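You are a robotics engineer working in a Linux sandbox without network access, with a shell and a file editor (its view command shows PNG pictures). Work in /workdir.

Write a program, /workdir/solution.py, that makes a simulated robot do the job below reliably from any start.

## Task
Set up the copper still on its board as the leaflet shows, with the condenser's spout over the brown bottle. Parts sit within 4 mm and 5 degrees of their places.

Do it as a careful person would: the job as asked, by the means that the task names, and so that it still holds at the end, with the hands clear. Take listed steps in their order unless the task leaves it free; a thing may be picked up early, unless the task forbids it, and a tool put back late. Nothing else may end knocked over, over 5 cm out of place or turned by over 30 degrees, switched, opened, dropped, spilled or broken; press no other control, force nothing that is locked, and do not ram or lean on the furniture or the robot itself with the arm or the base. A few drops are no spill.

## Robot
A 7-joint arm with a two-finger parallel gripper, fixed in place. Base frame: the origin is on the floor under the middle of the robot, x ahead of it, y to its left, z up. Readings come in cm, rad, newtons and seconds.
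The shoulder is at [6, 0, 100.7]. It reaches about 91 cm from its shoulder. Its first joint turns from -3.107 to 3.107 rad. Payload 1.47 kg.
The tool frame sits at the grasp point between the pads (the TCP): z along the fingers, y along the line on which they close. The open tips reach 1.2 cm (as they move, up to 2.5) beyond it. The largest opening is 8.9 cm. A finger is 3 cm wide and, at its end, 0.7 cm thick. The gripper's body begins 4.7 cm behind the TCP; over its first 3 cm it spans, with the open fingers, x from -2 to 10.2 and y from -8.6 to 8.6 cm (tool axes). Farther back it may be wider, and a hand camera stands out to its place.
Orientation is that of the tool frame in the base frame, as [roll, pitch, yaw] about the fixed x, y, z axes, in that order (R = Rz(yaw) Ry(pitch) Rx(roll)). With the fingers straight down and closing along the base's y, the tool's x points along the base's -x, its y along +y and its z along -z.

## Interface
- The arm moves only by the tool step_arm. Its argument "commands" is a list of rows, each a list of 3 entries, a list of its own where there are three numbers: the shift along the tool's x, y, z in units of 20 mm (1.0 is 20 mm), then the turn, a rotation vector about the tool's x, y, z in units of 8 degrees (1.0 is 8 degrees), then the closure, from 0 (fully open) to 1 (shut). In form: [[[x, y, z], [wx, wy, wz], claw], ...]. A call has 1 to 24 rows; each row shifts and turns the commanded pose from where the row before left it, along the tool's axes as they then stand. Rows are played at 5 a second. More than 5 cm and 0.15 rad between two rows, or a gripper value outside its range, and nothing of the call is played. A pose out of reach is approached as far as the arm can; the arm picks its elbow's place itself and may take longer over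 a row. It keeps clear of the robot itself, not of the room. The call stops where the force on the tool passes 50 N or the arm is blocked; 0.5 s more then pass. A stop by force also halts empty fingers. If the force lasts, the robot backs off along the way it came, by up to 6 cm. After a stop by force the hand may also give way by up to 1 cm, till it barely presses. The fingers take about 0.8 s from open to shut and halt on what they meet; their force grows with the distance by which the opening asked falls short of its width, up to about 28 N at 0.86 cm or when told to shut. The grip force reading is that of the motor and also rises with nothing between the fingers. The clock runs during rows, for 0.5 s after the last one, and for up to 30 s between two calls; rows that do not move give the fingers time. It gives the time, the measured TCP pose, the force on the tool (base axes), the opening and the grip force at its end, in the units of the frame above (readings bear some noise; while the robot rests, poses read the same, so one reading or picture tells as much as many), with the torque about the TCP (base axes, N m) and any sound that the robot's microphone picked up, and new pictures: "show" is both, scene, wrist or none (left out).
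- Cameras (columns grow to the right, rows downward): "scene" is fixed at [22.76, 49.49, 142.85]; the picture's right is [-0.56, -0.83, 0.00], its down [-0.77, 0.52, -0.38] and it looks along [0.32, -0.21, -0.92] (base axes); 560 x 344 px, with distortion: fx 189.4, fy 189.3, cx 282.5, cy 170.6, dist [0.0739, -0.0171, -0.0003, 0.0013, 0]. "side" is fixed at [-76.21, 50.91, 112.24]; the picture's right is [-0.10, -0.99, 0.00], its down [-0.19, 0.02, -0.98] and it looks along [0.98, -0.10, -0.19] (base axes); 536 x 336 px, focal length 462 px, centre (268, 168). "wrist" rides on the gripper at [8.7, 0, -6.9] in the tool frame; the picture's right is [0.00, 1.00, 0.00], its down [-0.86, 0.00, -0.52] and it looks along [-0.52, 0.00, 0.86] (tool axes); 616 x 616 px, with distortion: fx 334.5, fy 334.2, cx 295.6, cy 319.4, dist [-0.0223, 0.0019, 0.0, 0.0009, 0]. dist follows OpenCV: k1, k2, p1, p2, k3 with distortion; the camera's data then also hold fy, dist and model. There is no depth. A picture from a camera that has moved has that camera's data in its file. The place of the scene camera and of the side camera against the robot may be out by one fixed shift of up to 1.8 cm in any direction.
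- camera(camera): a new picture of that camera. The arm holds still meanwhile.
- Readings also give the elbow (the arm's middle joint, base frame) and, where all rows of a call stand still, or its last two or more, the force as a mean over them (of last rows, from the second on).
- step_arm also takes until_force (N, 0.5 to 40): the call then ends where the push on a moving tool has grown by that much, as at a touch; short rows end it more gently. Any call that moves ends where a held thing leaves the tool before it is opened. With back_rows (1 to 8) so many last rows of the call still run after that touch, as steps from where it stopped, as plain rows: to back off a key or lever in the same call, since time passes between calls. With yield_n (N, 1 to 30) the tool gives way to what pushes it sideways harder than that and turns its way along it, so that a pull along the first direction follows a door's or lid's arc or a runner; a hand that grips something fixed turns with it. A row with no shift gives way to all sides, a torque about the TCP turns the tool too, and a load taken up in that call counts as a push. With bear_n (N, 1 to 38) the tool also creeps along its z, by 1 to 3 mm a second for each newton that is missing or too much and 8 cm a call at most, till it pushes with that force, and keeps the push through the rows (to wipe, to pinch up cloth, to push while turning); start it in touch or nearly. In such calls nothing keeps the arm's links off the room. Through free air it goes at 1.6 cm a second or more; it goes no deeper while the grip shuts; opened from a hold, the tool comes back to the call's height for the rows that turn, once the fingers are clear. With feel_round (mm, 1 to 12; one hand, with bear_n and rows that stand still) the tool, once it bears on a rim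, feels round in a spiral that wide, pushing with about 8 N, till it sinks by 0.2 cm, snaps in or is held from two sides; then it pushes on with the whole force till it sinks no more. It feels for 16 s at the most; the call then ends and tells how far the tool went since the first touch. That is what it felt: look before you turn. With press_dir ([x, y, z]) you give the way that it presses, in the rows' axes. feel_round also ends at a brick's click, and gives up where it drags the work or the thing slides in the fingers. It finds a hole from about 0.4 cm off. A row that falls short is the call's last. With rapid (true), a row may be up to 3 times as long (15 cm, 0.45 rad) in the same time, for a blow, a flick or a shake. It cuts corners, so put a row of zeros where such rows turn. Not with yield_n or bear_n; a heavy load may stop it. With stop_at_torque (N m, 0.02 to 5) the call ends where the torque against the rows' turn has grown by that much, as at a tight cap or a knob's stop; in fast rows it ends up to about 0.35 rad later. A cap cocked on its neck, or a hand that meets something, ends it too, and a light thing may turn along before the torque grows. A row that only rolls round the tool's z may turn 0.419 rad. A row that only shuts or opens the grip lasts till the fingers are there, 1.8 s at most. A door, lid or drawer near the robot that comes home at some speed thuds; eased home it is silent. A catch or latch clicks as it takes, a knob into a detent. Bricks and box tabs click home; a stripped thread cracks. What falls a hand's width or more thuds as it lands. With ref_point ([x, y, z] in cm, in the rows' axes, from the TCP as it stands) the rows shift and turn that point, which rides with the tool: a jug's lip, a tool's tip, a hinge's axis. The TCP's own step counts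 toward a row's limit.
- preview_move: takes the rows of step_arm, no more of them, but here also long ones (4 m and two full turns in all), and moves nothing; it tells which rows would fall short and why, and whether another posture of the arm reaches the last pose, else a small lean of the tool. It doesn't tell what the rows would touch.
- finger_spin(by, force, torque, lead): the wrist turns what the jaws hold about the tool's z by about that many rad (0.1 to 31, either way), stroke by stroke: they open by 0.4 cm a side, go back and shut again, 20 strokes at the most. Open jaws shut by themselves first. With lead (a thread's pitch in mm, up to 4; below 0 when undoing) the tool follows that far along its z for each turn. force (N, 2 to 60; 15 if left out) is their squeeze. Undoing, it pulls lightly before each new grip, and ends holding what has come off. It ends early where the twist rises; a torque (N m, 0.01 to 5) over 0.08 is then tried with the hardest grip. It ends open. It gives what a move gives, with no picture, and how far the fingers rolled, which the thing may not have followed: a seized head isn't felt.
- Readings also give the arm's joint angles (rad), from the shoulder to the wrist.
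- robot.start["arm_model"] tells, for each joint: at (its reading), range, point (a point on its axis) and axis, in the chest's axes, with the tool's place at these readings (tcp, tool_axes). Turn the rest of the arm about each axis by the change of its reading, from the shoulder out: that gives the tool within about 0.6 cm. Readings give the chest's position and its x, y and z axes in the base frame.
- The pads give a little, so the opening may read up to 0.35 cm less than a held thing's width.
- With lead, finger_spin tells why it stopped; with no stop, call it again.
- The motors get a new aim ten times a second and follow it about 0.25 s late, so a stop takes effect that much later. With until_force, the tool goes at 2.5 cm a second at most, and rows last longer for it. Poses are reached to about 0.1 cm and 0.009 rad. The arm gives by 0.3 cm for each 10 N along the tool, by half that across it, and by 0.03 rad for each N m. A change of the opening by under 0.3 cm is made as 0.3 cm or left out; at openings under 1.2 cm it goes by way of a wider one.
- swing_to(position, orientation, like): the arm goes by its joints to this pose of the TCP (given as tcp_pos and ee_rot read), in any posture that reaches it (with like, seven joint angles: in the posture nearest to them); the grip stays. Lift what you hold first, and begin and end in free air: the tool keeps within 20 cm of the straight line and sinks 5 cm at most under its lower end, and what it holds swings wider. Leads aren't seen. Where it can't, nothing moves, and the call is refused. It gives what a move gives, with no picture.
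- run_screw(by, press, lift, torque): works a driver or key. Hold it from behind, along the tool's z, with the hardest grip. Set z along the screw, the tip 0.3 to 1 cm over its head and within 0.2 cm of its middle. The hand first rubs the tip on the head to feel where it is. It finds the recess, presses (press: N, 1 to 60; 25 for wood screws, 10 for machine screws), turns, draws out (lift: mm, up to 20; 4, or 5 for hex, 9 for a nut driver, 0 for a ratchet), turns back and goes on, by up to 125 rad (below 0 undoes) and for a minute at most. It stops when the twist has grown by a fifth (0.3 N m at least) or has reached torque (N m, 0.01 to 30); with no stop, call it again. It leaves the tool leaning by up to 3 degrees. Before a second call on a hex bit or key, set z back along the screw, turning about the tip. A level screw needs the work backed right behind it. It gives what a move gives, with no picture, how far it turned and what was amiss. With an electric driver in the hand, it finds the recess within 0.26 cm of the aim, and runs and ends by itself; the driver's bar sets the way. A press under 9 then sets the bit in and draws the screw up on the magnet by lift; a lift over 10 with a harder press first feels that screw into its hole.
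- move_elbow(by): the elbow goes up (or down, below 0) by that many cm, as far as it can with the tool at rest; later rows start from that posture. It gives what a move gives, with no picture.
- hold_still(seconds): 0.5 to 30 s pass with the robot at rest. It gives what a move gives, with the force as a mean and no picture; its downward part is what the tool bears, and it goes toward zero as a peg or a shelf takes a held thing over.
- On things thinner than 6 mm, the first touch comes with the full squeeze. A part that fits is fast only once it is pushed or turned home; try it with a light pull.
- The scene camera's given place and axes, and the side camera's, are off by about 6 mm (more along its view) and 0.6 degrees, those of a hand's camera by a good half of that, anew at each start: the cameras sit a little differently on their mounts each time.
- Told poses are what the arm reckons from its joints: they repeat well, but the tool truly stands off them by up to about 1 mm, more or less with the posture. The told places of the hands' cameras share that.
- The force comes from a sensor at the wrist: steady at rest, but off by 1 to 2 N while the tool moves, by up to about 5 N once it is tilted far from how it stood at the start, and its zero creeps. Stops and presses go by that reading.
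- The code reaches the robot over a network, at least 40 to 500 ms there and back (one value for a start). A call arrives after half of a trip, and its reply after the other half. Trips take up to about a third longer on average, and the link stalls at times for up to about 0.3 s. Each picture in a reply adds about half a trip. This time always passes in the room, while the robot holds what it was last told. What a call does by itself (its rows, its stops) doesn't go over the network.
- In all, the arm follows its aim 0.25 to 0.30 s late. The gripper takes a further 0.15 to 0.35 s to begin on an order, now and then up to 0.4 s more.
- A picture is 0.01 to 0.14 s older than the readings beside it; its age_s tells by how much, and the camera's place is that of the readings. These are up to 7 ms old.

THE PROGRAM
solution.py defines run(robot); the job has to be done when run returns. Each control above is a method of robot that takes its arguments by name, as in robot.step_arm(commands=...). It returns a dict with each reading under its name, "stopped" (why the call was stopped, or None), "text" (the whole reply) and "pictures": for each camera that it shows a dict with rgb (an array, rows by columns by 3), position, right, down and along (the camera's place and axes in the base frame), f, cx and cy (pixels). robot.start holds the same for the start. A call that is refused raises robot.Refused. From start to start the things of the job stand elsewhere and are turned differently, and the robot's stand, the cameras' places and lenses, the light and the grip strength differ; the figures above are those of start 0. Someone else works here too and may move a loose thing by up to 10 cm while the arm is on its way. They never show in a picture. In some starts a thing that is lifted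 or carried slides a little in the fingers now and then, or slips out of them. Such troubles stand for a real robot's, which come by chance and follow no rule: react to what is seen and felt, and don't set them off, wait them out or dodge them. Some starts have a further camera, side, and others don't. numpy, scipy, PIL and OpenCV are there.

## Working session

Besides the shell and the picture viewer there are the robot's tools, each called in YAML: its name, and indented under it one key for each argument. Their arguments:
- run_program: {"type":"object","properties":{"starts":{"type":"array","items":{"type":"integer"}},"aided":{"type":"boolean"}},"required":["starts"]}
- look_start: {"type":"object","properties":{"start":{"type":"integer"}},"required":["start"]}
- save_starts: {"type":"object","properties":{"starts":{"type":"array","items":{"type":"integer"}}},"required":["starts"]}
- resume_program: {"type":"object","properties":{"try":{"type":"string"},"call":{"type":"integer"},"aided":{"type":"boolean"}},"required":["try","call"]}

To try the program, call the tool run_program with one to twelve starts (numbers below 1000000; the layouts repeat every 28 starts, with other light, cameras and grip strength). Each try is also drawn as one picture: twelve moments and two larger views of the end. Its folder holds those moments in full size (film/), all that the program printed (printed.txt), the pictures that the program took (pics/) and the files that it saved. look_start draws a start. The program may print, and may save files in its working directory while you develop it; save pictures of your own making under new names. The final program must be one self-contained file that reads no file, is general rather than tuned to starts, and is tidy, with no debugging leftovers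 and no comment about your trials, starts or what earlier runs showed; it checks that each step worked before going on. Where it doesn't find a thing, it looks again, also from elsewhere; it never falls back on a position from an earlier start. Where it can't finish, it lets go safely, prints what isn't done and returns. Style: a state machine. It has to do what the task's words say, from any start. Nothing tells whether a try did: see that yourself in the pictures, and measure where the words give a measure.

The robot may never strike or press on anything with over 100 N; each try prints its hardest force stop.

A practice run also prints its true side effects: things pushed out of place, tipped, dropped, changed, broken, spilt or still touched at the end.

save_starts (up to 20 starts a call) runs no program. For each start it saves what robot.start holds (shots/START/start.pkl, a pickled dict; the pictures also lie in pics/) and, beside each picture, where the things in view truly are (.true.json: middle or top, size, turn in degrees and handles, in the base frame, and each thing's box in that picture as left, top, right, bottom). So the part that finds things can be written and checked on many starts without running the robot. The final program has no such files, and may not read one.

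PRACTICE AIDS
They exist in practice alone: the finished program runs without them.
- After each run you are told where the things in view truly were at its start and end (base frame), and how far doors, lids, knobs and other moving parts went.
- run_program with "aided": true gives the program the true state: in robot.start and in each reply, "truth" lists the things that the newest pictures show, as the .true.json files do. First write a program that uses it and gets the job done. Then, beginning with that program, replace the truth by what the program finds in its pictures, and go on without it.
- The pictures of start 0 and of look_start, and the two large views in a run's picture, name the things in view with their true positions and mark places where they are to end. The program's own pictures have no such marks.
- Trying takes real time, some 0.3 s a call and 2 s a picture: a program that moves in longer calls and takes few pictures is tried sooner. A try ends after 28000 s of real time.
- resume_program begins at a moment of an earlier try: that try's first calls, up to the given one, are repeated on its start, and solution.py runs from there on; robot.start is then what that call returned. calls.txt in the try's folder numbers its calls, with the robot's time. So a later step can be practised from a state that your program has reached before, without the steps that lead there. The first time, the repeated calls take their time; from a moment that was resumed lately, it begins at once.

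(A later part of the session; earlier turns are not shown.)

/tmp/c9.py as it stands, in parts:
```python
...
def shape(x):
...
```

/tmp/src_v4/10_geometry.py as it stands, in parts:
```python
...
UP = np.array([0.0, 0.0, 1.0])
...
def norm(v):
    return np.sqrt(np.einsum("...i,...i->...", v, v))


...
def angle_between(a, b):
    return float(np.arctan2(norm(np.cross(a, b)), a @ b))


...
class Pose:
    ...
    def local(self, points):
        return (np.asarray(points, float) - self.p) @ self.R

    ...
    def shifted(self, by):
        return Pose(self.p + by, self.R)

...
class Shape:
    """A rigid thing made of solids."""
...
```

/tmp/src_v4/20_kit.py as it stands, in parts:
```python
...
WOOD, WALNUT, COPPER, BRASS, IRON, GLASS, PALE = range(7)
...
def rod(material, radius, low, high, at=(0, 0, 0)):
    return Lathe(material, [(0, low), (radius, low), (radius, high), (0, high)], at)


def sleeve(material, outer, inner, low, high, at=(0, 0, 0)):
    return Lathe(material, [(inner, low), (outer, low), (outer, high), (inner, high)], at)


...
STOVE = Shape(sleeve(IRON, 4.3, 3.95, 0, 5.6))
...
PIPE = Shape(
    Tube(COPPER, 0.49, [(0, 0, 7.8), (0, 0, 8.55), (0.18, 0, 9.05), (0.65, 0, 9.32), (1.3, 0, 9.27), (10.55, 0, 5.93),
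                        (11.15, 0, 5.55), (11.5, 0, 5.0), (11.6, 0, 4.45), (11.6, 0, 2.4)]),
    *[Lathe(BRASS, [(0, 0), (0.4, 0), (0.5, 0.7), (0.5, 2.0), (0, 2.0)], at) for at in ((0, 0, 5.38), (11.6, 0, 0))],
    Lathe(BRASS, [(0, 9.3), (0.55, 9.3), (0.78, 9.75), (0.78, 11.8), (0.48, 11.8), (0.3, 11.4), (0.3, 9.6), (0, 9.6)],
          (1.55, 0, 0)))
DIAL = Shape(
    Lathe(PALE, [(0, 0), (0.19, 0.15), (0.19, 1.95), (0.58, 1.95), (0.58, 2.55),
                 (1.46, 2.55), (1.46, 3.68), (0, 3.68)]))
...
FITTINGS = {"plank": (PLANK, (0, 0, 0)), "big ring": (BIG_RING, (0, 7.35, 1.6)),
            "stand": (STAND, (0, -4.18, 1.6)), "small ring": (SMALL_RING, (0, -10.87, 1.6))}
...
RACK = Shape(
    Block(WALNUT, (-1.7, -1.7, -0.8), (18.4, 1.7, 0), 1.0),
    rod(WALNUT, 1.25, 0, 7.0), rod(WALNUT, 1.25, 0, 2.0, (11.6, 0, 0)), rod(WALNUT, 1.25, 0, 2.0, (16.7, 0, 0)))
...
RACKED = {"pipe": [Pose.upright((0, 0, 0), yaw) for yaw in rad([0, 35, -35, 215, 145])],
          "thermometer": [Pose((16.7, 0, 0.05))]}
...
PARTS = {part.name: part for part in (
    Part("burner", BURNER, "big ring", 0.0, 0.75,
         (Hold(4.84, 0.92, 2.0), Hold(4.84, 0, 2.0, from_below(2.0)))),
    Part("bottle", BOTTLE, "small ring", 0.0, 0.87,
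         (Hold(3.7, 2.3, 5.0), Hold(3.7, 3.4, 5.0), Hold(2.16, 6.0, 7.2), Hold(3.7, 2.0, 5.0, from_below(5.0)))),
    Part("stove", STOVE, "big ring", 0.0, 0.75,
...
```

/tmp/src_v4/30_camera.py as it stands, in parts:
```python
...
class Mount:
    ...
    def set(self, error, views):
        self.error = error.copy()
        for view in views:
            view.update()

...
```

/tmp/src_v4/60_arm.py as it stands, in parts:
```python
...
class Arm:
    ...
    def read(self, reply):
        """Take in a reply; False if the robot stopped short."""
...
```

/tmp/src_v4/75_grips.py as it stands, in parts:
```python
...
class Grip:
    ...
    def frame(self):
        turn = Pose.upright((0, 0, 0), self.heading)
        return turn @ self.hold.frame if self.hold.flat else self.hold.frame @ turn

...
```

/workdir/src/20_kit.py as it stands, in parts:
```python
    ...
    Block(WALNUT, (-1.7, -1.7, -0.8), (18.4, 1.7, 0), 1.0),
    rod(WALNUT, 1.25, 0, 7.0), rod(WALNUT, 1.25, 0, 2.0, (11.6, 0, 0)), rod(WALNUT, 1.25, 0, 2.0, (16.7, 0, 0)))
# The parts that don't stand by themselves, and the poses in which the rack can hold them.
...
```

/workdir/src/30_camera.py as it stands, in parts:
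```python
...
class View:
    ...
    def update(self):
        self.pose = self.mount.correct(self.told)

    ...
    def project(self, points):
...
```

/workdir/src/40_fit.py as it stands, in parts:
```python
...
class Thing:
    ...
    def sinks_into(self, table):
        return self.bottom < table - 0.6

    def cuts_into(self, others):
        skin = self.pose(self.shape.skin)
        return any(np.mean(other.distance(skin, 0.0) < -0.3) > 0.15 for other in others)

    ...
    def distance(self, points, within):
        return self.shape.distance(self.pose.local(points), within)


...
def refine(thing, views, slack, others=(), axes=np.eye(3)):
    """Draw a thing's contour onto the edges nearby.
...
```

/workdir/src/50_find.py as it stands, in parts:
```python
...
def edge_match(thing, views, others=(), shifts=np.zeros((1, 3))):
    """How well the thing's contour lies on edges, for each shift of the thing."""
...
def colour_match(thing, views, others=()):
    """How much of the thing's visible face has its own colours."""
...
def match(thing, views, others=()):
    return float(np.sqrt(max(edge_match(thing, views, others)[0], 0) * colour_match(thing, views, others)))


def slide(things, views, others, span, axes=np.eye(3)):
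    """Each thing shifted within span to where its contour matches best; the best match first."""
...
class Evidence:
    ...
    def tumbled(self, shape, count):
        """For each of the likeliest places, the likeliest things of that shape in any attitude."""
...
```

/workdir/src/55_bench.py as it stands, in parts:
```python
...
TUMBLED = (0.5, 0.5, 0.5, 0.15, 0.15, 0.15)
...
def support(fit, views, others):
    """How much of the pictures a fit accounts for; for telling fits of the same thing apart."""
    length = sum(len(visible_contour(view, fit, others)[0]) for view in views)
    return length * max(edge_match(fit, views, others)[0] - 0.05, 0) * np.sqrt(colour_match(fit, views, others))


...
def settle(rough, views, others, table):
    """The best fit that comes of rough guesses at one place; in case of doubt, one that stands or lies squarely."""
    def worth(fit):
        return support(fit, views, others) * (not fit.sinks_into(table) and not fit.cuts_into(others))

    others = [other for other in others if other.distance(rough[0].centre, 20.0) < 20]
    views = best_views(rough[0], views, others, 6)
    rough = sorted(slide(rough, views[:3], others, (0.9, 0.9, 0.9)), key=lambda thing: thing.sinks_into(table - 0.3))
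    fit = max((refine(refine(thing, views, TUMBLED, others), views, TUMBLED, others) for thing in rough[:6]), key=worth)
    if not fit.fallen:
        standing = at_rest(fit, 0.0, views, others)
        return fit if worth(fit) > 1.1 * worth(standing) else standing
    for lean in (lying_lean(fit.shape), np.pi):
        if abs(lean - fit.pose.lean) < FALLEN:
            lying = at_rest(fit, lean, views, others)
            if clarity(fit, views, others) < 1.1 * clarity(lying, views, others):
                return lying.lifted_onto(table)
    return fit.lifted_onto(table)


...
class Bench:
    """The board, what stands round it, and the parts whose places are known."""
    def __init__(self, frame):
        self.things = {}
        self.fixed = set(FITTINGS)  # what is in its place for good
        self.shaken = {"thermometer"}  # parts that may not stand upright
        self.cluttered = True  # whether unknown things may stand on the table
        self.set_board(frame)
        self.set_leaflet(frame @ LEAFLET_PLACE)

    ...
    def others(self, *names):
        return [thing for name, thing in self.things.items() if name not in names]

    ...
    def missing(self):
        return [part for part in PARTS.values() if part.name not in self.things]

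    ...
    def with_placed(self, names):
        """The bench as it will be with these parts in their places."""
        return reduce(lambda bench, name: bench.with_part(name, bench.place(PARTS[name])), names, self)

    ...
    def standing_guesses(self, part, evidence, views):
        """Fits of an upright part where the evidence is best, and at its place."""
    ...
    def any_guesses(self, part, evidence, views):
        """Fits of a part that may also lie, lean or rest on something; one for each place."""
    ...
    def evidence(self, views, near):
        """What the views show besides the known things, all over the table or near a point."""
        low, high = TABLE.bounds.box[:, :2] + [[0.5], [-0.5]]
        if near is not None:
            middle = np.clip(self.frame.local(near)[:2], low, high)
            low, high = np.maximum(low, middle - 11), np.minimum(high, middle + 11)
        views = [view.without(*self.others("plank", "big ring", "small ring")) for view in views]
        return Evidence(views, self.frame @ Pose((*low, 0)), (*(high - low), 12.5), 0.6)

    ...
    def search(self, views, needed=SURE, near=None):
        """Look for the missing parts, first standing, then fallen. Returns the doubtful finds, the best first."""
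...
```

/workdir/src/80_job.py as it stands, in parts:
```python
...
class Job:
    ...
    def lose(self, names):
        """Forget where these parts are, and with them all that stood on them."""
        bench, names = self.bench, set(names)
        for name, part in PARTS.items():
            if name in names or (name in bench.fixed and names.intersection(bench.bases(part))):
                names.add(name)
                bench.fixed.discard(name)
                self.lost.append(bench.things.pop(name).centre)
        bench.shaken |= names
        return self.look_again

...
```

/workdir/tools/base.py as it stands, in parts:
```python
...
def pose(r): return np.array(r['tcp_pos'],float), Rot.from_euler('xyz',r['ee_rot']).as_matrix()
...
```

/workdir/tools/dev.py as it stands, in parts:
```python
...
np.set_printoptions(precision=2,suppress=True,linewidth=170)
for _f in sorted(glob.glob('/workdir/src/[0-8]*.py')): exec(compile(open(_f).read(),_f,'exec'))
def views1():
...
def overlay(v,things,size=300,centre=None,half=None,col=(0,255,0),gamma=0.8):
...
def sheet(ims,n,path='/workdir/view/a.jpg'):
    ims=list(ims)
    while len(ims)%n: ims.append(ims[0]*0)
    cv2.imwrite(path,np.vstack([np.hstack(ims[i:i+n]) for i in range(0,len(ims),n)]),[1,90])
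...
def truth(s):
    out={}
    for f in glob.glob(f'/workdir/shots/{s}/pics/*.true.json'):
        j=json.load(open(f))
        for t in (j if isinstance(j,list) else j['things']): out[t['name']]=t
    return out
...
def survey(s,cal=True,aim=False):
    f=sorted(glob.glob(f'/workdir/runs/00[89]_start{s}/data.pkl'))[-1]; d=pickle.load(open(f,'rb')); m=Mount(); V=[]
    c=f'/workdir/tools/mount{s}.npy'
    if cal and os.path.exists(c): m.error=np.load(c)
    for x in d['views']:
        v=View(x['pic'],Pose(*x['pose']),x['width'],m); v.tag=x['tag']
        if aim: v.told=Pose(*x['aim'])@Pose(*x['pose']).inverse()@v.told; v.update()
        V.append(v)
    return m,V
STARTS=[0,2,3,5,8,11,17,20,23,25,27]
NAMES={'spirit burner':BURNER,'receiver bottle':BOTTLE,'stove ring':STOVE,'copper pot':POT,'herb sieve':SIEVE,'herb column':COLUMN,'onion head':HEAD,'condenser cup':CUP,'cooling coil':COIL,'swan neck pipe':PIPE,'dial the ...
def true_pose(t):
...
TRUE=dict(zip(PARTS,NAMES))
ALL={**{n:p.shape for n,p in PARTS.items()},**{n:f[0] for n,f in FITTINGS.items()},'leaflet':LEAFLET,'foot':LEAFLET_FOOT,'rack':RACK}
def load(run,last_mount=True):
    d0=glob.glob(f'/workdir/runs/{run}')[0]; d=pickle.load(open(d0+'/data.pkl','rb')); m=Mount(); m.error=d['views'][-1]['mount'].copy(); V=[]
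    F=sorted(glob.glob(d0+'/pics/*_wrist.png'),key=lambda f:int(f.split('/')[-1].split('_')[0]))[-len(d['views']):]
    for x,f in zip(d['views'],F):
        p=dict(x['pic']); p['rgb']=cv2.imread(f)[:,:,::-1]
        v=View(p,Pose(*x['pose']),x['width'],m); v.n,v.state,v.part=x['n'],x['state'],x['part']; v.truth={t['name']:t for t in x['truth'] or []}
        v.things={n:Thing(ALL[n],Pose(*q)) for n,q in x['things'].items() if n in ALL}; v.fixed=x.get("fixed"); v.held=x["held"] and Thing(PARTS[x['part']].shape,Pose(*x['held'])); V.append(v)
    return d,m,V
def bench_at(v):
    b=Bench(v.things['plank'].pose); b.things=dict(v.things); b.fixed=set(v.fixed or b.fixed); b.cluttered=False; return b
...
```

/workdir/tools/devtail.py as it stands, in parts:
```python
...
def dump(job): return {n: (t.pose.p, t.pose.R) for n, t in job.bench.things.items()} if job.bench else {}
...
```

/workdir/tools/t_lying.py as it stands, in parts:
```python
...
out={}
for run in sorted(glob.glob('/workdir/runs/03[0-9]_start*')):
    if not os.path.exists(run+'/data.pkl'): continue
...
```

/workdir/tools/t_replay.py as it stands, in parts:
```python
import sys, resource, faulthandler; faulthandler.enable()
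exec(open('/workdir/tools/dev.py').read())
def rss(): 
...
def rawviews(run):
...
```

```bash
cd /workdir; cat > /tmp/t1120d.py <<'EOF'
import sys; sys.argv=sys.argv[:1]
exec(open('/workdir/tools/t_replay.py').read())
m,V=rawviews('040_start1120')
e,p,R=pickle.load(open('/tmp/s1120.pkl','rb')); m.set(e,V)
b=Bench(Pose(p,R)); b.things={n:Thing(ALL[n],Pose(*q)) for n,q in pickle.load(open('/tmp/s1120b.pkl','rb')).items()}
b=b.with_placed(list(PARTS)[:-1]); b.fixed|=set(list(PARTS)[:-1])
T=b.things['thermometer']; O=b.others('thermometer')
del b.things['thermometer']; ims=[]
def info(g,vs): return '%s lean %.0f m %.2f e %.2f c %.2f sup %.1f bottom %.2f cut %.2f'%(g.centre,np.degrees(g.pose.lean),match(g,vs,O),edge_match(g,vs,O)[0],colour_match(g,vs,O),support(g,vs,O),g.bottom-b.table,b.things['plank'].distance(g.pose(g.shape.skin),0.).min())
for vs,near in ((V[100:103],None),(V[103:106],T.centre),(V[119:122],T.centre)):
    t=refine(T,vs,TUMBLED,O); print('true',info(t,vs))
    ev=b.evidence(vs,near)
    for rough in ev.tumbled(DIAL,3):
        if norm(rough[0].centre-T.centre)<4:
            print('   rough',[(round(np.degrees(angle_between(r.pose.axis,T.pose.axis))),round(norm(r.centre-T.centre),1)) for r in rough[:70]])
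            print('   settle',info(settle(rough,vs,O,b.table),vs))
    g=b.any_guesses(PARTS['thermometer'],ev,vs)[0]; print('  ',info(g,vs))
    for x in (t,g):
        ims+=[overlay(v,[(x.shape,x.pose)],250,centre=v.project(T.centre),half=38,gamma=0.8) for v in vs]
sheet(ims,6)
EOF
python /tmp/t1120d.py
```

```text
true [56.33 31.54 74.95] lean 38 m 0.54 e 0.41 c 0.71 sup 55.8 bottom 0.61 cut 0.00
   rough [(111, np.float64(1.8)), (65, np.float64(1.3)), (9, np.float64(1.3)), (131, np.float64(1.8)), (46, np.float64(1.3)), (68, np.float64(1.4)), (128, np.float64(1.3)), (57, np.float64(1.3)), (141, np.float64(1.8)), (140, np.float64(1.3)), (69, np.float64(1.4)), (144, np.float64(2.1)), (143, np.float64(1.3)), (54, np.float64(1.4)), (20, np.float64(1.3)), (45, np.float64(0.8)), (126, np.float64(0.8)), (43, np.float64(1.4)), (53, np.float64(0.8)), (39, np.float64(1.1)), (141, np.float64(2.4)), (114, np.float64(1.3)), (63, np.float64(2.1)), (113, np.float64(1.3)), (24, np.float64(1.3)), (81, np.float64(1.7)), (121, np.float64(1.3)), (33, np.float64(0.8)), (131, np.float64(1.3)), (16, np.float64(0.9)), (118, np.float64(1.3)), (104, np.float64(1.8)), (154, np.float64(2.4)), (130, np.float64(0.9)), (52, np.float64(1.7)), (26, np.float64(1.1)), (123, np.float64(2.3)), (167, np.float64(1.4)), (67, np.float64(1.2)), (96, np.float64(1.8)), (118, np.float64(2.8)), (83, np.float64(1.4)), (53, np.float64(1.1)), (119, np.float64(1.8)), (90, np.float64(2.0)), (31, np.float64(1.4)), (56, np.float64(0.8)), (130, np.float64(2.1)), (68, np.float64(1.1)), (108, np.float64(2.3)), (72, np.float64(1.3)), (43, np.float64(1.4)), (134, np.float64(2.3)), (39, np.float64(1.4)), (108, np.float64(2.3)), (7, np.float64(0.8)), (79, np.float64(1.4)), (66, np.float64(2.0)), (90, np.float64(2.3)), (58, np.float64(1.1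)), (84, np.float64(1.7)), (85, np.float64(1.9)), (114, np.float64(2.3)), (147, np.float64(2.3)), (82, np.float64(2.5)), (67, np.float64(1.6)), (94, np.float64(2.3)), (34, np.float64(0.9)), (153, np.float64(2.4)), (67, np.float64(1.7))]
   settle [56.85 32.09 74.51] lean 0 m 0.57 e 0.43 c 0.74 sup 50.9 bottom -0.14 cut -0.61
   rough [(68, np.float64(1.4)), (46, np.float64(1.7)), (69, np.float64(1.4)), (140, np.float64(1.7)), (54, np.float64(1.4)), (144, np.float64(1.7)), (43, np.float64(1.4)), (128, np.float64(1.7)), (81, np.float64(1.7)), (63, np.float64(1.7)), (57, np.float64(1.7)), (141, np.float64(1.4)), (52, np.float64(1.7)), (143, np.float64(1.4)), (167, np.float64(1.4)), (83, np.float64(1.4)), (31, np.float64(1.4)), (72, np.float64(1.3)), (43, np.float64(1.4)), (39, np.float64(1.4)), (118, np.float64(1.7)), (79, np.float64(1.4)), (130, np.float64(1.7)), (20, np.float64(1.4)), (65, np.float64(1.4)), (113, np.float64(1.7)), (84, np.float64(1.7)), (24, np.float64(1.4)), (85, np.float64(1.9)), (67, np.float64(1.6)), (131, np.float64(1.7)), (90, np.float64(1.9)), (123, np.float64(1.9)), (53, np.float64(1.7)), (98, np.float64(1.9)), (34, np.float64(1.7)), (108, np.float64(1.9)), (77, np.float64(1.6)), (134, np.float64(1.9)), (45, np.float64(1.4)), (56, np.float64(1.7)), (154, np.float64(1.4)), (9, np.float64(1.4)), (75, np.float64(1.7)), (119, np.float64(1.7)), (126, np.float64(1.7)), (63, np.float64(1.3)), (33, np.float64(1.7)), (169, np.float64(1.7)), (153, np.float64(1.4)), (81, np.float64(1.4)), (52, np.float64(1.7)), (153, np.float64(1.4)), (105, np.float64(1.9)), (114, np.float64(1.7)), (130, np.float64(1.4)), (114, np.float64(1.9)), (121, np.float64(1.7)), (147, np.float64(1.9)), (142, np.float64(1.7)), (111, np.float64(1.7)), (16, np.float64(1.4)), (30, np.float64(1.4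)), (92, np.float64(1.9)), (89, np.float64(1.4)), (141, np.float64(1.4)), (116, np.float64(1.9)), (131, np.float64(1.7)), (97, np.float64(1.9)), (135, np.float64(1.9))]
   settle [56.85 32.09 74.46] lean 0 m 0.58 e 0.44 c 0.76 sup 52.0 bottom -0.19 cut -0.66
   [56.76 31.95 76.32] lean 0 m 0.28 e 0.12 c 0.64 sup 8.9 bottom 1.67 cut 0.00
true [56.37 31.54 74.8 ] lean 36 m 0.51 e 0.37 c 0.68 sup 50.7 bottom 0.43 cut 0.00
   rough [(65, np.float64(1.2)), (69, np.float64(1.2)), (140, np.float64(1.9)), (113, np.float64(2.5)), (57, np.float64(1.2)), (68, np.float64(1.2)), (144, np.float64(1.5)), (46, np.float64(1.2)), (128, np.float64(2.5)), (75, np.float64(1.2)), (53, np.float64(1.2)), (111, np.float64(0.7)), (118, np.float64(2.5)), (141, np.float64(1.1)), (63, np.float64(1.9)), (131, np.float64(1.5)), (126, np.float64(1.2)), (67, np.float64(1.2)), (141, np.float64(2.3)), (167, np.float64(2.5)), (81, np.float64(1.2)), (121, np.float64(1.5)), (97, np.float64(2.0)), (102, np.float64(1.5)), (154, np.float64(2.0)), (56, np.float64(1.2)), (9, np.float64(1.7)), (43, np.float64(1.0)), (16, np.float64(1.1)), (114, np.float64(1.5)), (20, np.float64(1.7)), (54, np.float64(2.3)), (114, np.float64(2.2)), (52, np.float64(1.2)), (95, np.float64(1.9)), (33, np.float64(1.2)), (91, np.float64(2.4)), (157, np.float64(2.0)), (153, np.float64(1.9)), (123, np.float64(2.2)), (82, np.float64(1.9)), (153, np.float64(1.5)), (131, np.float64(2.5)), (7, np.float64(1.1)), (39, np.float64(1.2)), (30, np.float64(1.1)), (143, np.float64(1.2)), (130, np.float64(2.6)), (131, np.float64(0.7)), (116, np.float64(2.2)), (72, np.float64(1.7)), (52, np.float64(1.0)), (104, np.float64(1.5)), (142, np.float64(1.9)), (45, np.float64(1.1)), (39, np.float64(1.1)), (96, np.float64(1.2)), (53, np.float64(1.7)), (90, np.float64(1.8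)), (68, np.float64(1.7)), (43, np.float64(1.2)), (123, np.float64(2.2)), (154, np.float64(2.8)), (119, np.float64(2.5)), (24, np.float64(1.2)), (105, np.float64(2.2)), (84, np.float64(1.2)), (144, np.float64(2.5)), (41, np.float64(1.4)), (118, np.float64(2.6))]
   settle [56.69 32.37 74.42] lean 13 m 0.59 e 0.47 c 0.75 sup 56.0 bottom -0.20 cut -0.72
   rough [(65, np.float64(1.2)), (69, np.float64(1.2)), (140, np.float64(1.5)), (57, np.float64(1.2)), (68, np.float64(1.2)), (144, np.float64(1.5)), (46, np.float64(1.2)), (75, np.float64(1.2)), (53, np.float64(1.2)), (111, np.float64(1.5)), (128, np.float64(1.1)), (141, np.float64(1.1)), (131, np.float64(1.5)), (113, np.float64(1.5)), (126, np.float64(1.2)), (67, np.float64(1.2)), (81, np.float64(1.2)), (63, np.float64(1.2)), (121, np.float64(1.5)), (102, np.float64(1.5)), (56, np.float64(1.2)), (43, np.float64(1.0)), (16, np.float64(1.1)), (114, np.float64(1.5)), (52, np.float64(1.2)), (33, np.float64(1.2)), (20, np.float64(1.5)), (141, np.float64(1.2)), (154, np.float64(1.2)), (153, np.float64(1.5)), (39, np.float64(1.2)), (30, np.float64(1.1)), (143, np.float64(1.2)), (9, np.float64(1.2)), (52, np.float64(1.0)), (104, np.float64(1.5)), (118, np.float64(1.5)), (90, np.float64(1.8)), (131, np.float64(1.2)), (142, np.float64(1.5)), (43, np.float64(1.2)), (130, np.float64(1.5)), (45, np.float64(1.1)), (153, np.float64(1.2)), (24, np.float64(1.2)), (84, np.float64(1.2)), (54, np.float64(1.1)), (77, np.float64(1.8)), (67, np.float64(1.5)), (31, np.float64(1.5)), (130, np.float64(1.2)), (169, np.float64(1.5)), (167, np.float64(1.5)), (119, np.float64(1.5)), (123, np.float64(1.8)), (72, np.float64(1.1)), (81, np.float64(1.8)), (85, np.float64(1.5)), (114, np.float64(1.8)), (79, np.float64(1.1)), (157, np.float64(1.2)), (34, np.float64(1.1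)), (99, np.float64(1.8)), (109, np.float64(1.5)), (83, np.float64(1.2)), (39, np.float64(1.0)), (123, np.float64(1.8)), (147, np.float64(1.5)), (98, np.float64(1.8)), (108, np.float64(1.8))]
   settle [56.69 32.37 74.42] lean 13 m 0.59 e 0.46 c 0.75 sup 55.2 bottom -0.21 cut -0.73
   [56.69 32.37 74.42] lean 13 m 0.59 e 0.47 c 0.75 sup 56.0 bottom -0.20 cut -0.72
true [56.33 31.52 74.84] lean 38 m 0.53 e 0.39 c 0.72 sup 54.0 bottom 0.50 cut 0.00
   rough [(69, np.float64(1.2)), (144, np.float64(1.5)), (9, np.float64(1.0)), (140, np.float64(1.9)), (68, np.float64(1.1)), (7, np.float64(0.6)), (154, np.float64(2.0)), (111, np.float64(2.5)), (65, np.float64(1.0)), (24, np.float64(1.1)), (141, np.float64(1.5)), (169, np.float64(2.0)), (52, np.float64(1.1)), (157, np.float64(1.2)), (43, np.float64(1.5)), (131, np.float64(1.2)), (147, np.float64(2.0)), (128, np.float64(1.9)), (167, np.float64(1.9)), (126, np.float64(1.9)), (123, np.float64(2.0)), (63, np.float64(1.2)), (143, np.float64(1.2)), (53, np.float64(1.2)), (16, np.float64(1.1)), (43, np.float64(1.2)), (104, np.float64(1.5)), (30, np.float64(1.9)), (121, np.float64(1.5)), (153, np.float64(2.5)), (97, np.float64(2.0)), (57, np.float64(1.1)), (113, np.float64(2.5)), (91, np.float64(1.9)), (156, np.float64(2.3)), (141, np.float64(2.5)), (90, np.float64(1.5)), (39, np.float64(1.0)), (114, np.float64(1.8)), (68, np.float64(1.7)), (135, np.float64(2.0)), (114, np.float64(1.9)), (39, np.float64(1.1)), (118, np.float64(2.1)), (118, np.float64(2.1)), (118, np.float64(1.5)), (82, np.float64(1.9)), (95, np.float64(1.7)), (20, np.float64(1.7)), (26, np.float64(0.5)), (153, np.float64(2.8)), (72, np.float64(1.7)), (72, np.float64(1.1)), (33, np.float64(1.2)), (131, np.float64(2.5)), (53, np.float64(1.7)), (46, np.float64(2.0)), (116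, np.float64(2.2)), (52, np.float64(1.1)), (54, np.float64(1.7)), (131, np.float64(0.6)), (75, np.float64(1.2)), (56, np.float64(1.1)), (45, np.float64(1.1)), (130, np.float64(0.6)), (127, np.float64(2.1)), (81, np.float64(1.8)), (41, np.float64(1.4)), (58, np.float64(1.1)), (83, np.float64(1.6))]
   settle [56.43 31.53 74.75] lean 33 m 0.56 e 0.41 c 0.75 sup 56.1 bottom 0.34 cut 0.00
   rough [(7, np.float64(0.6)), (9, np.float64(0.6)), (52, np.float64(1.3)), (26, np.float64(0.5)), (33, np.float64(0.6)), (16, np.float64(0.6)), (131, np.float64(0.6)), (141, np.float64(0.6)), (130, np.float64(0.6)), (20, np.float64(0.6)), (121, np.float64(0.6)), (41, np.float64(1.4)), (118, np.float64(1.7)), (62, np.float64(1.3)), (114, np.float64(0.5)), (111, np.float64(0.5)), (31, np.float64(0.6)), (23, np.float64(0.6)), (21, np.float64(0.6)), (75, np.float64(1.4)), (13, np.float64(0.6)), (63, np.float64(1.3)), (104, np.float64(0.6)), (49, np.float64(1.4)), (57, np.float64(1.4)), (126, np.float64(1.4)), (31, np.float64(0.6)), (85, np.float64(1.7)), (96, np.float64(0.6)), (76, np.float64(1.4)), (167, np.float64(1.4)), (91, np.float64(1.4)), (66, np.float64(1.7)), (30, np.float64(0.6)), (45, np.float64(0.6)), (61, np.float64(1.4)), (68, np.float64(1.4)), (24, np.float64(0.6)), (82, np.float64(1.4)), (94, np.float64(1.7)), (85, np.float64(1.7)), (108, np.float64(1.7)), (141, np.float64(0.6)), (57, np.float64(0.6)), (44, np.float64(0.6)), (128, np.float64(0.6)), (39, np.float64(1.3)), (85, np.float64(1.4)), (39, np.float64(0.6)), (72, np.float64(1.4)), (72, np.float64(1.3)), (99, np.float64(1.7)), (76, np.float64(1.7)), (18, np.float64(0.6)), (51, np.float64(1.4)), (108, np.float64(1.7)), (34, np.float64(0.5)), (140, np.float64(1.7)), (103, np.float64(1.7)), (131, np.float64(0.6)), (90, np.float64(1.7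)), (153, np.float64(1.4)), (26, np.float64(0.6)), (68, np.float64(0.6)), (102, np.float64(1.4)), (46, np.float64(0.6)), (35, np.float64(0.6)), (113, np.float64(1.7)), (46, np.float64(0.6)), (123, np.float64(0.6))]
   settle [56.43 31.53 74.75] lean 33 m 0.56 e 0.41 c 0.75 sup 56.6 bottom 0.35 cut 0.00
   [56.43 31.53 74.75] lean 33 m 0.56 e 0.41 c 0.75 sup 56.6 bottom 0.35 cut 0.00
```

View /workdir/view/a.jpg

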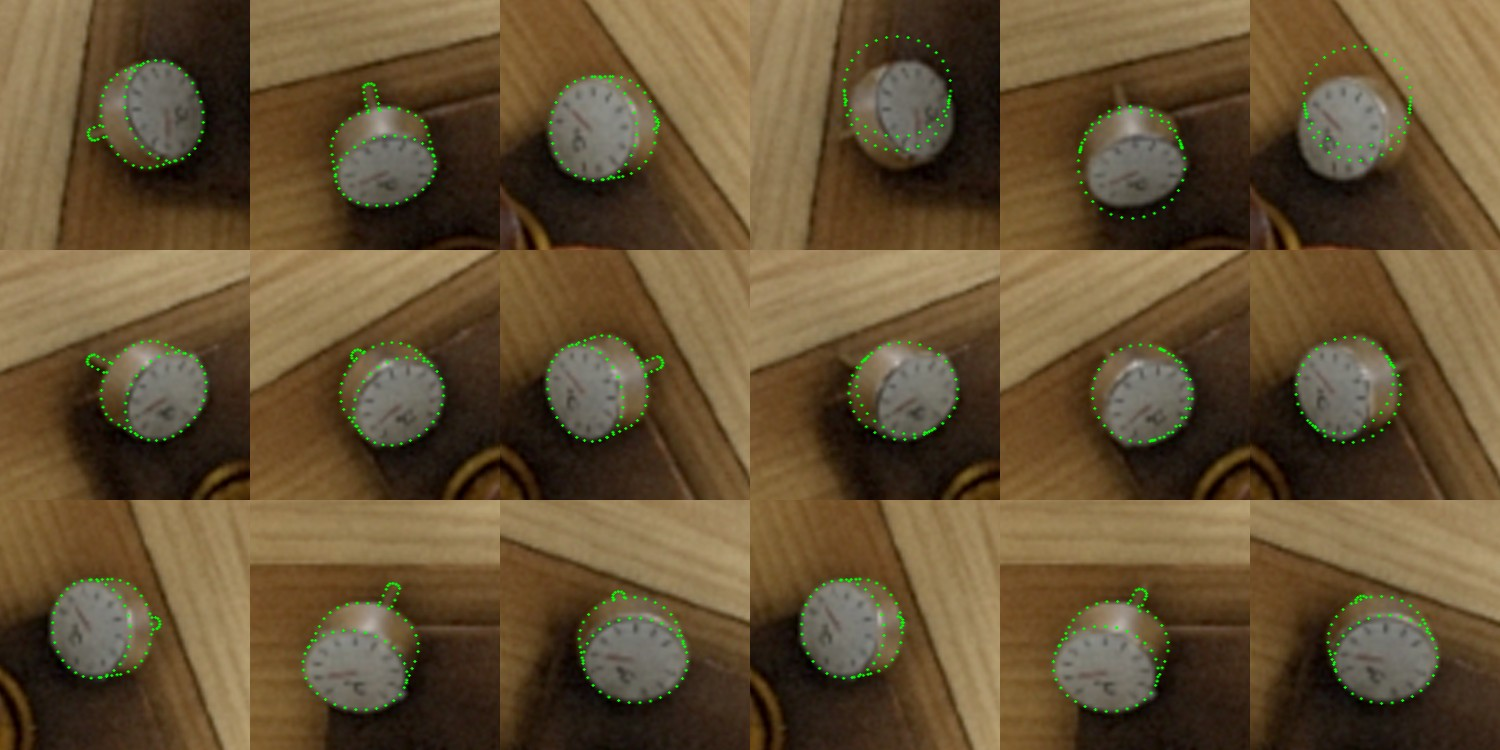

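```bash
cd /workdir; cat > /tmp/t_cut.py <<'EOF'
exec(open('/workdir/tools/dev.py').read())
def rep(n,t,O):
    skin=t.pose(t.shape.skin); D=[o.distance(skin,0.) for o in O]
    print('%-14s n %d frac %.2f depth %.2f'%(n,len(skin),max(np.mean(d<-0.3) for d in D),-min(d.min() for d in D)))
R=Thing(RACK,Pose())
rep('dial racked',Thing(DIAL,RACKED['thermometer'][0]),[R]); rep('dial lower',Thing(DIAL,RACKED['thermometer'][0].shifted(UP*-0.2)),[R]); rep('pipe racked',Thing(PIPE,Pose()),[R])
b=Bench(Pose()).with_placed(PARTS)
for n in PARTS: rep(n,b.things[n],b.others(n))
EOF
python /tmp/t_cut.py
cat > /tmp/t_rack.py <<'EOF'
import sys; sys.argv=sys.argv[:1]
exec(open('/workdir/tools/t_replay.py').read())
m,V=rawviews('040_start1120')
e,p,R=pickle.load(open('/tmp/s1120.pkl','rb')); m.set(e,V)
T={n:Thing(ALL[n],Pose(*q)) for n,q in pickle.load(open('/tmp/s1120b.pkl','rb')).items()}
r=T['rack']
S=Shape(RACK.solids[0],sleeve(WALNUT,1.25,0.6,0,7.0),sleeve(WALNUT,1.25,0.6,0,2.0,(11.6,0,0)),sleeve(WALNUT,1.25,0.28,0,2.0,(16.7,0,0)))
ims=[]
for i in (97,100,102):
    for at in ((0,0,7),(11.6,0,2),(16.7,0,2)):
        ims.append(overlay(V[i],[(S,r.pose)],200,centre=V[i].project(r.pose(at)),half=28))
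sheet(ims,9)
EOF
python /tmp/t_rack.py
```

```text
dial racked    n 146 frac 0.16 depth 0.75
dial lower     n 146 frac 0.25 depth 0.95
pipe racked    n 391 frac 0.18 depth 1.15
burner         n 226 frac 0.00 depth -0.00
bottle         n 309 frac 0.00 depth -0.00
stove          n 621 frac 0.00 depth -0.00
pot            n 1089 frac 0.00 depth -0.00
sieve          n 172 frac 0.00 depth -0.00
column         n 406 frac 0.00 depth -0.00
head           n 408 frac 0.00 depth 0.23
cup            n 647 frac 0.00 depth -0.00
coil           n 422 frac 0.00 depth -0.00
pipe           n 391 frac 0.00 depth 0.15
thermometer    n 146 frac 0.00 depth 0.01
```

View /workdir/view/a.jpg

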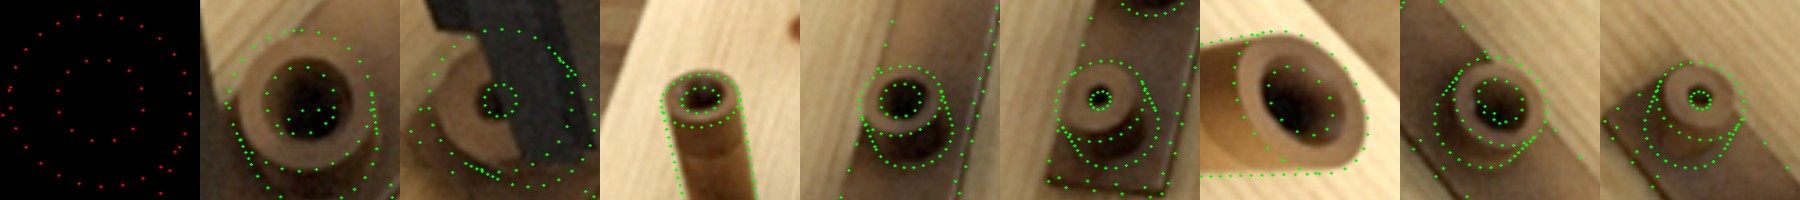

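```bash
cd /workdir; cat > /tmp/t_rack2.py <<'EOF'
import sys; sys.argv=sys.argv[:1]
exec(open('/workdir/tools/t_replay.py').read())
m,V=rawviews('040_start1120')
e,p,R=pickle.load(open('/tmp/s1120.pkl','rb')); m.set(e,V)
T={n:Thing(ALL[n],Pose(*q)) for n,q in pickle.load(open('/tmp/s1120b.pkl','rb')).items()}
r=T['rack']; W=[V[i] for i in (96,97,98,100,101,102,103,104,105,106,119,120,121,122)]
for v in W: v.width=4.5
for x,h in ((0,7),(11.6,2),(16.7,2)):
    res=[]
    for ro in np.arange(0.8,1.31,0.05):
        for ri in ((0.55,0.6,0.65,0.7,0.75,0.8) if x<16 else (0.2,0.25,0.3,0.35,0.4)):
            if ri>ro-0.2: continue
            t=Thing(Shape(sleeve(WALNUT,ro,ri,h-0.3,h)),r.pose@Pose((x,0,0)))
            f=refine(t,W,(0.2,0.2,0.3,0,0,0)); res.append((edge_match(f,W)[0],ro,ri,r.pose.local(f.pose.p)))
    res.sort(key=lambda a:-a[0])
    for a in res[:4]: print(x,'%.3f ro %.2f ri %.2f'%a[:3],a[3])
EOF
python /tmp/t_rack2.py
```

```text
0 0.525 ro 1.05 ri 0.80 [0.03 0.05 0.33]
0 0.517 ro 1.10 ri 0.80 [0.   0.04 0.24]
0 0.515 ro 1.05 ri 0.75 [0.02 0.09 0.32]
0 0.510 ro 1.05 ri 0.70 [0.02 0.11 0.33]
11.6 0.540 ro 0.80 ri 0.60 [11.45 -0.03 -0.11]
11.6 0.525 ro 0.80 ri 0.55 [11.45 -0.03 -0.12]
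11.6 0.508 ro 1.05 ri 0.75 [11.57  0.1   0.08]
11.6 0.505 ro 1.05 ri 0.80 [11.59  0.1   0.07]
16.7 0.495 ro 0.95 ri 0.40 [16.74  0.02  0.29]
16.7 0.493 ro 0.95 ri 0.35 [16.74  0.01  0.29]
16.7 0.487 ro 1.00 ri 0.40 [16.73  0.    0.28]
16.7 0.484 ro 0.90 ri 0.35 [16.74  0.03  0.3 ]
```

```bash
cd /workdir; python - <<'EOF'
def sub(f,a,b):
    p='/workdir/src/'+f+'.py'; s=open(p).read(); assert s.count(a)==1,(f,a,s.count(a)); open(p,'w').write(s.replace(a,b))
sub('20_kit','''    rod(WALNUT, 1.25, 0, 7.0), rod(WALNUT, 1.25, 0, 2.0, (11.6, 0, 0)), rod(WALNUT, 1.25, 0, 2.0, (16.7, 0, 0)))''',
'''    sleeve(WALNUT, 1.1, 0.75, 0, 7.1), sleeve(WALNUT, 1.1, 0.75, 0, 2.05, (11.6, 0, 0)),
    sleeve(WALNUT, 0.97, 0.36, 0, 2.0, (16.7, 0, 0)))''')
sub('40_fit','''        return any(np.mean(other.distance(skin, 0.0) < -0.3) > 0.15 for other in others)''','''        return any(other.distance(skin, 0.0).min() < -0.5 for other in others)''')
sub('55_bench','''    rough = sorted(slide(rough, views[:3], others, (0.9, 0.9, 0.9)), key=lambda thing: thing.sinks_into(table - 0.3))
''','''    rough = sorted(slide(rough, views[:3], others, (0.9, 0.9, 0.9)),
                   key=lambda thing: thing.sinks_into(table - 0.3) or thing.cuts_into(others))
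''')
EOF
python /tmp/t_cut.py | head -3; sed -i '/print(.   rough/d' /tmp/t1120d.py; python /tmp/t1120d.py
```

```text
dial racked    n 146 frac 0.00 depth -0.00
dial lower     n 146 frac 0.00 depth 0.12
pipe racked    n 391 frac 0.00 depth -0.00
true [56.33 31.54 74.95] lean 38 m 0.54 e 0.41 c 0.71 sup 55.8 bottom 0.61 cut 0.00
   settle [56.34 31.54 74.95] lean 37 m 0.53 e 0.40 c 0.70 sup 55.6 bottom 0.60 cut 0.00
   settle [56.34 31.55 74.95] lean 37 m 0.53 e 0.40 c 0.71 sup 55.1 bottom 0.61 cut 0.00
   [56.34 31.54 74.95] lean 37 m 0.53 e 0.40 c 0.70 sup 55.6 bottom 0.60 cut 0.00
true [56.37 31.54 74.8 ] lean 36 m 0.51 e 0.37 c 0.68 sup 50.7 bottom 0.43 cut 0.00
   settle [56.48 31.59 74.73] lean 31 m 0.53 e 0.40 c 0.70 sup 53.2 bottom 0.28 cut 0.00
   settle [56.41 31.57 74.74] lean 33 m 0.52 e 0.39 c 0.70 sup 52.6 bottom 0.33 cut 0.00
   [56.48 31.59 74.73] lean 31 m 0.53 e 0.40 c 0.70 sup 53.2 bottom 0.28 cut 0.00
true [56.33 31.52 74.84] lean 38 m 0.53 e 0.39 c 0.72 sup 54.0 bottom 0.50 cut 0.00
   settle [56.43 31.53 74.75] lean 33 m 0.56 e 0.41 c 0.75 sup 56.1 bottom 0.34 cut 0.00
   settle [56.43 31.53 74.75] lean 33 m 0.56 e 0.41 c 0.75 sup 56.6 bottom 0.35 cut 0.00
   [56.43 31.53 74.75] lean 33 m 0.56 e 0.41 c 0.75 sup 56.6 bottom 0.35 cut 0.00
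```

```bash
cd /workdir; cat > tools/t_search.py <<'EOF'
"""python tools/t_search.py SRC OUT : search() on the recorded surveys and second looks"""
import sys
exec(open('/workdir/tools/dev.py').read().replace('/workdir/src',sys.argv[1]))
out={}
for run in sorted(glob.glob('/workdir/runs/03[0-9]_start*')):
    if not os.path.exists(run+'/data.pkl'): continue
    try: d,m,V=load(os.path.basename(run))
    except Exception as e: continue
    k=0
    for state,g in itertools.groupby(V,key=lambda v:v.state):
        g=list(g)
        if state in('survey','look_again') and len(g)>=3:
            k+=1
            if k>5: break
            nxt=V[min(V.index(g[-1])+1,len(V)-1)]
            b=bench_at(g[-1])
            if k==1:
                b=bench_at(nxt); b.things={n:t for n,t in b.things.items() if n not in PARTS and n!='rack'}; b.fixed=set(FITTINGS)
            else: b.shaken|={p.name for p in b.missing()}
            miss=[p.name for p in b.missing()]; tr={}
            for v in g: tr.update(v.truth)
            left=b.search(g)
            for n in miss:
                t=tr.get(TRUE[n])
                if not t: continue
                if n in b.things:
                    f=b.things[n]; P=f.pose(f.shape.skin); c=(P.max(0)+P.min(0))/2 if f.fallen else f.centre
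                    out[os.path.basename(run),g[0].n,n]=('found',float(norm((f.centre-t['centre'])[:2])),float(np.degrees(f.pose.lean)),t.get('tilt',0))
                else:
                    ds=[norm((th.centre-t['centre'])[:2]) for p,th in left]
                    out[os.path.basename(run),g[0].n,n]=('doubt' if ds and min(ds)<3 else 'none',0,0,t.get('tilt',0))
            for v in g: v.maps.clear()
    pickle.dump(out,open(sys.argv[2],'wb'))
EOF
(OMP_NUM_THREADS=1 python tools/t_search.py /tmp/src_v4 /tmp/old.pkl > /tmp/a.txt 2>&1 & OMP_NUM_THREADS=1 python tools/t_search.py /workdir/src /tmp/new.pkl > /tmp/b.txt 2>&1; wait); cat /tmp/a.txt /tmp/b.txt
```

```text
Still running in the background as job /tmp/bash_jobs.1000/66ab0b33e2f2 (pid 3177).
```

```bash
cat /tmp/bash_jobs.1000/66ab0b33e2f2/stdout; python - <<'EOF'
import pickle,collections
A,B=(pickle.load(open(f'/tmp/{n}.pkl','rb')) for n in('old','new'))
for n,D in(('old',A),('new',B)): print(n,len(D),collections.Counter(v[0] for v in D.values()))
def bad(v): return v[0]!='found' or v[1]>1.0 or abs(v[2]-v[3])>12
for k in B:
    a,b=A.get(k),B[k]
    if a and (bad(a) or bad(b)): print(k,'%s %.1f %.0f true %s'%a,'|','%s %.1f %.0f'%b[:3])
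EOF
```

```text
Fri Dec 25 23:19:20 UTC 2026
old 493 Counter({'found': 478, 'doubt': 9, 'none': 6})
new 493 Counter({'found': 477, 'doubt': 9, 'none': 7})
('035_start1030', 97, 'stove') found 0.5 0 true 14 | none 0.0 0
('035_start1032', 72, 'bottle') doubt 0.0 0 true 90 | doubt 0.0 0
('035_start1032', 92, 'thermometer') doubt 0.0 0 true 92 | doubt 0.0 0
('035_start1033', 417, 'pipe') none 0.0 0 true 86 | none 0.0 0
('035_start1034', 313, 'thermometer') none 0.0 0 true 180 | none 0.0 0
('035_start1034', 333, 'thermometer') none 0.0 0 true 180 | none 0.0 0
('035_start1034', 373, 'thermometer') none 0.0 0 true 180 | none 0.0 0
('035_start1035', 9, 'coil') doubt 0.0 0 true 0 | doubt 0.0 0
('035_start1037', 94, 'bottle') doubt 0.0 0 true 90 | doubt 0.0 0
('035_start1037', 178, 'bottle') doubt 0.0 0 true 90 | doubt 0.0 0
('037_start1040', 11, 'bottle') doubt 0.0 0 true 0 | doubt 0.0 0
('037_start1040', 67, 'bottle') doubt 0.0 0 true 0 | doubt 0.0 0
('037_start1041', 9, 'bottle') none 0.0 0 true 0 | none 0.0 0
('037_start1041', 369, 'thermometer') none 0.0 0 true 180 | none 0.0 0
('037_start1041', 389, 'thermometer') doubt 0.0 0 true 180 | doubt 0.0 0
('037_start1046', 10, 'bottle') doubt 0.0 0 true 0 | doubt 0.0 0
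```

```bash
cd /workdir; cat > /tmp/t_st.py <<'EOF'
exec(open('/workdir/tools/dev.py').read())
d,m,V=load('035_start1030'); i=[v.n for v in V].index(97); g=V[i:i+3]; print([(v.n,v.state) for v in V[i-2:i+9]])
b=bench_at(g[-1]); O=b.others(); t=g[-1].truth['stove ring']; print(t); print(b.frame.p, b.things['big ring'].pose.p)
def info(f,vs): return '%s lean %.0f m %.2f e %.2f c %.2f sup %.1f bottom %.2f'%(f.centre,np.degrees(f.pose.lean),match(f,vs,O),edge_match(f,vs,O)[0],colour_match(f,vs,O),support(f,vs,O),f.bottom-b.table)+str({n:round(o.distance(f.pose(f.shape.skin),0.).min(),2) for n,o in b.things.items() if o.distance(f.pose(f.shape.skin),0.).min()<0})
ev=b.evidence(g,None); F=[]
for rough in ev.tumbled(STOVE,3):
    f=settle(rough,g,O,b.table); print('settle',info(f,g),len(rough),sum(r.cuts_into(O) for r in rough)); F.append(f)
for f in b.standing_guesses(PARTS['stove'],ev,g): print('stand',info(f,g))
print([ (info(f,g)) for f in b.any_guesses(PARTS['stove'],ev,g)])
f=min(F,key=lambda f:norm(f.centre-t['centre']))
sheet([overlay(v,[(f.shape,f.pose)],400,gamma=0.6,half=90) for v in g],3)
EOF
python /tmp/t_st.py
```

```text
[(82, 'approach'), (85, 'reach'), (97, 'look_again'), (99, 'look_again'), (101, 'look_again'), (104, 'approach'), (107, 'approach'), (109, 'approach'), (111, 'approach'), (114, 'approach'), (117, 'reach')]
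{'name': 'stove ring', 'centre': [53.8, 10.4, 76.7], 'size': [8.6, 8.6, 5.6], 'yaw': -84.0, 'tilt': 14, 'foot_top_z': [72.7, 80.7]}
[58.26 -5.33 72.87] [58.26  2.   74.47]
settle [52.74 13.72 78.39] lean 90 m 0.19 e 0.10 c 0.35 sup 17.9 bottom 1.22{} 70 20
settle [51.66 10.11 79.5 ] lean 120 m 0.18 e 0.09 c 0.36 sup 15.4 bottom 1.59{} 70 0
settle [52.75 13.61 78.72] lean 90 m 0.20 e 0.12 c 0.34 sup 21.1 bottom 1.55{} 70 0
stand [53.59 10.89 75.67] lean 0 m 0.41 e 0.20 c 0.82 sup 89.4 bottom 0.00{'plank': np.float64(-0.53)}
stand [52.09 18.93 75.67] lean 0 m 0.07 e 0.02 c 0.22 sup 0.0 bottom 0.00{}
stand [51.76  9.76 75.67] lean 0 m 0.12 e 0.03 c 0.48 sup 0.0 bottom 0.00{'plank': np.float64(-0.53)}
stand [49.74 18.09 75.67] lean 0 m 0.09 e 0.05 c 0.16 sup 0.0 bottom 0.00{'pot': np.float64(-0.17)}
stand [55.49 13.45 75.67] lean 0 m 0.08 e 0.02 c 0.31 sup 0.0 bottom 0.00{}
stand [54.22 16.76 75.67] lean 0 m 0.06 e 0.02 c 0.24 sup 0.0 bottom 0.00{}
stand [57.92  2.27 77.27] lean 0 m 0.07 e 0.04 c 0.14 sup 0.0 bottom 1.60{'plank': np.float64(-0.0), 'big ring': np.float64(-0.19)}
['[52.75 13.61 78.72] lean 90 m 0.20 e 0.12 c 0.34 sup 21.1 bottom 1.55{}', '[51.66 10.11 79.5 ] lean 120 m 0.18 e 0.09 c 0.36 sup 15.4 bottom 1.59{}', '[52.09 18.93 75.67] lean 0 m 0.07 e 0.02 c 0.22 sup 0.0 bottom 0.00{}', '[55.49 13.45 75.67] lean 0 m 0.08 e 0.02 c 0.31 sup 0.0 bottom 0.00{}', '[54.22 16.76 75.67] lean 0 m 0.06 e 0.02 c 0.24 sup 0.0 bottom 0.00{}', "[57.92  2.27 77.27] lean 0 m 0.07 e 0.04 c 0.14 sup 0.0 bottom 1.60{'plank': np.float64(-0.0), 'big ring': np.float64(-0.19)}"]
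```

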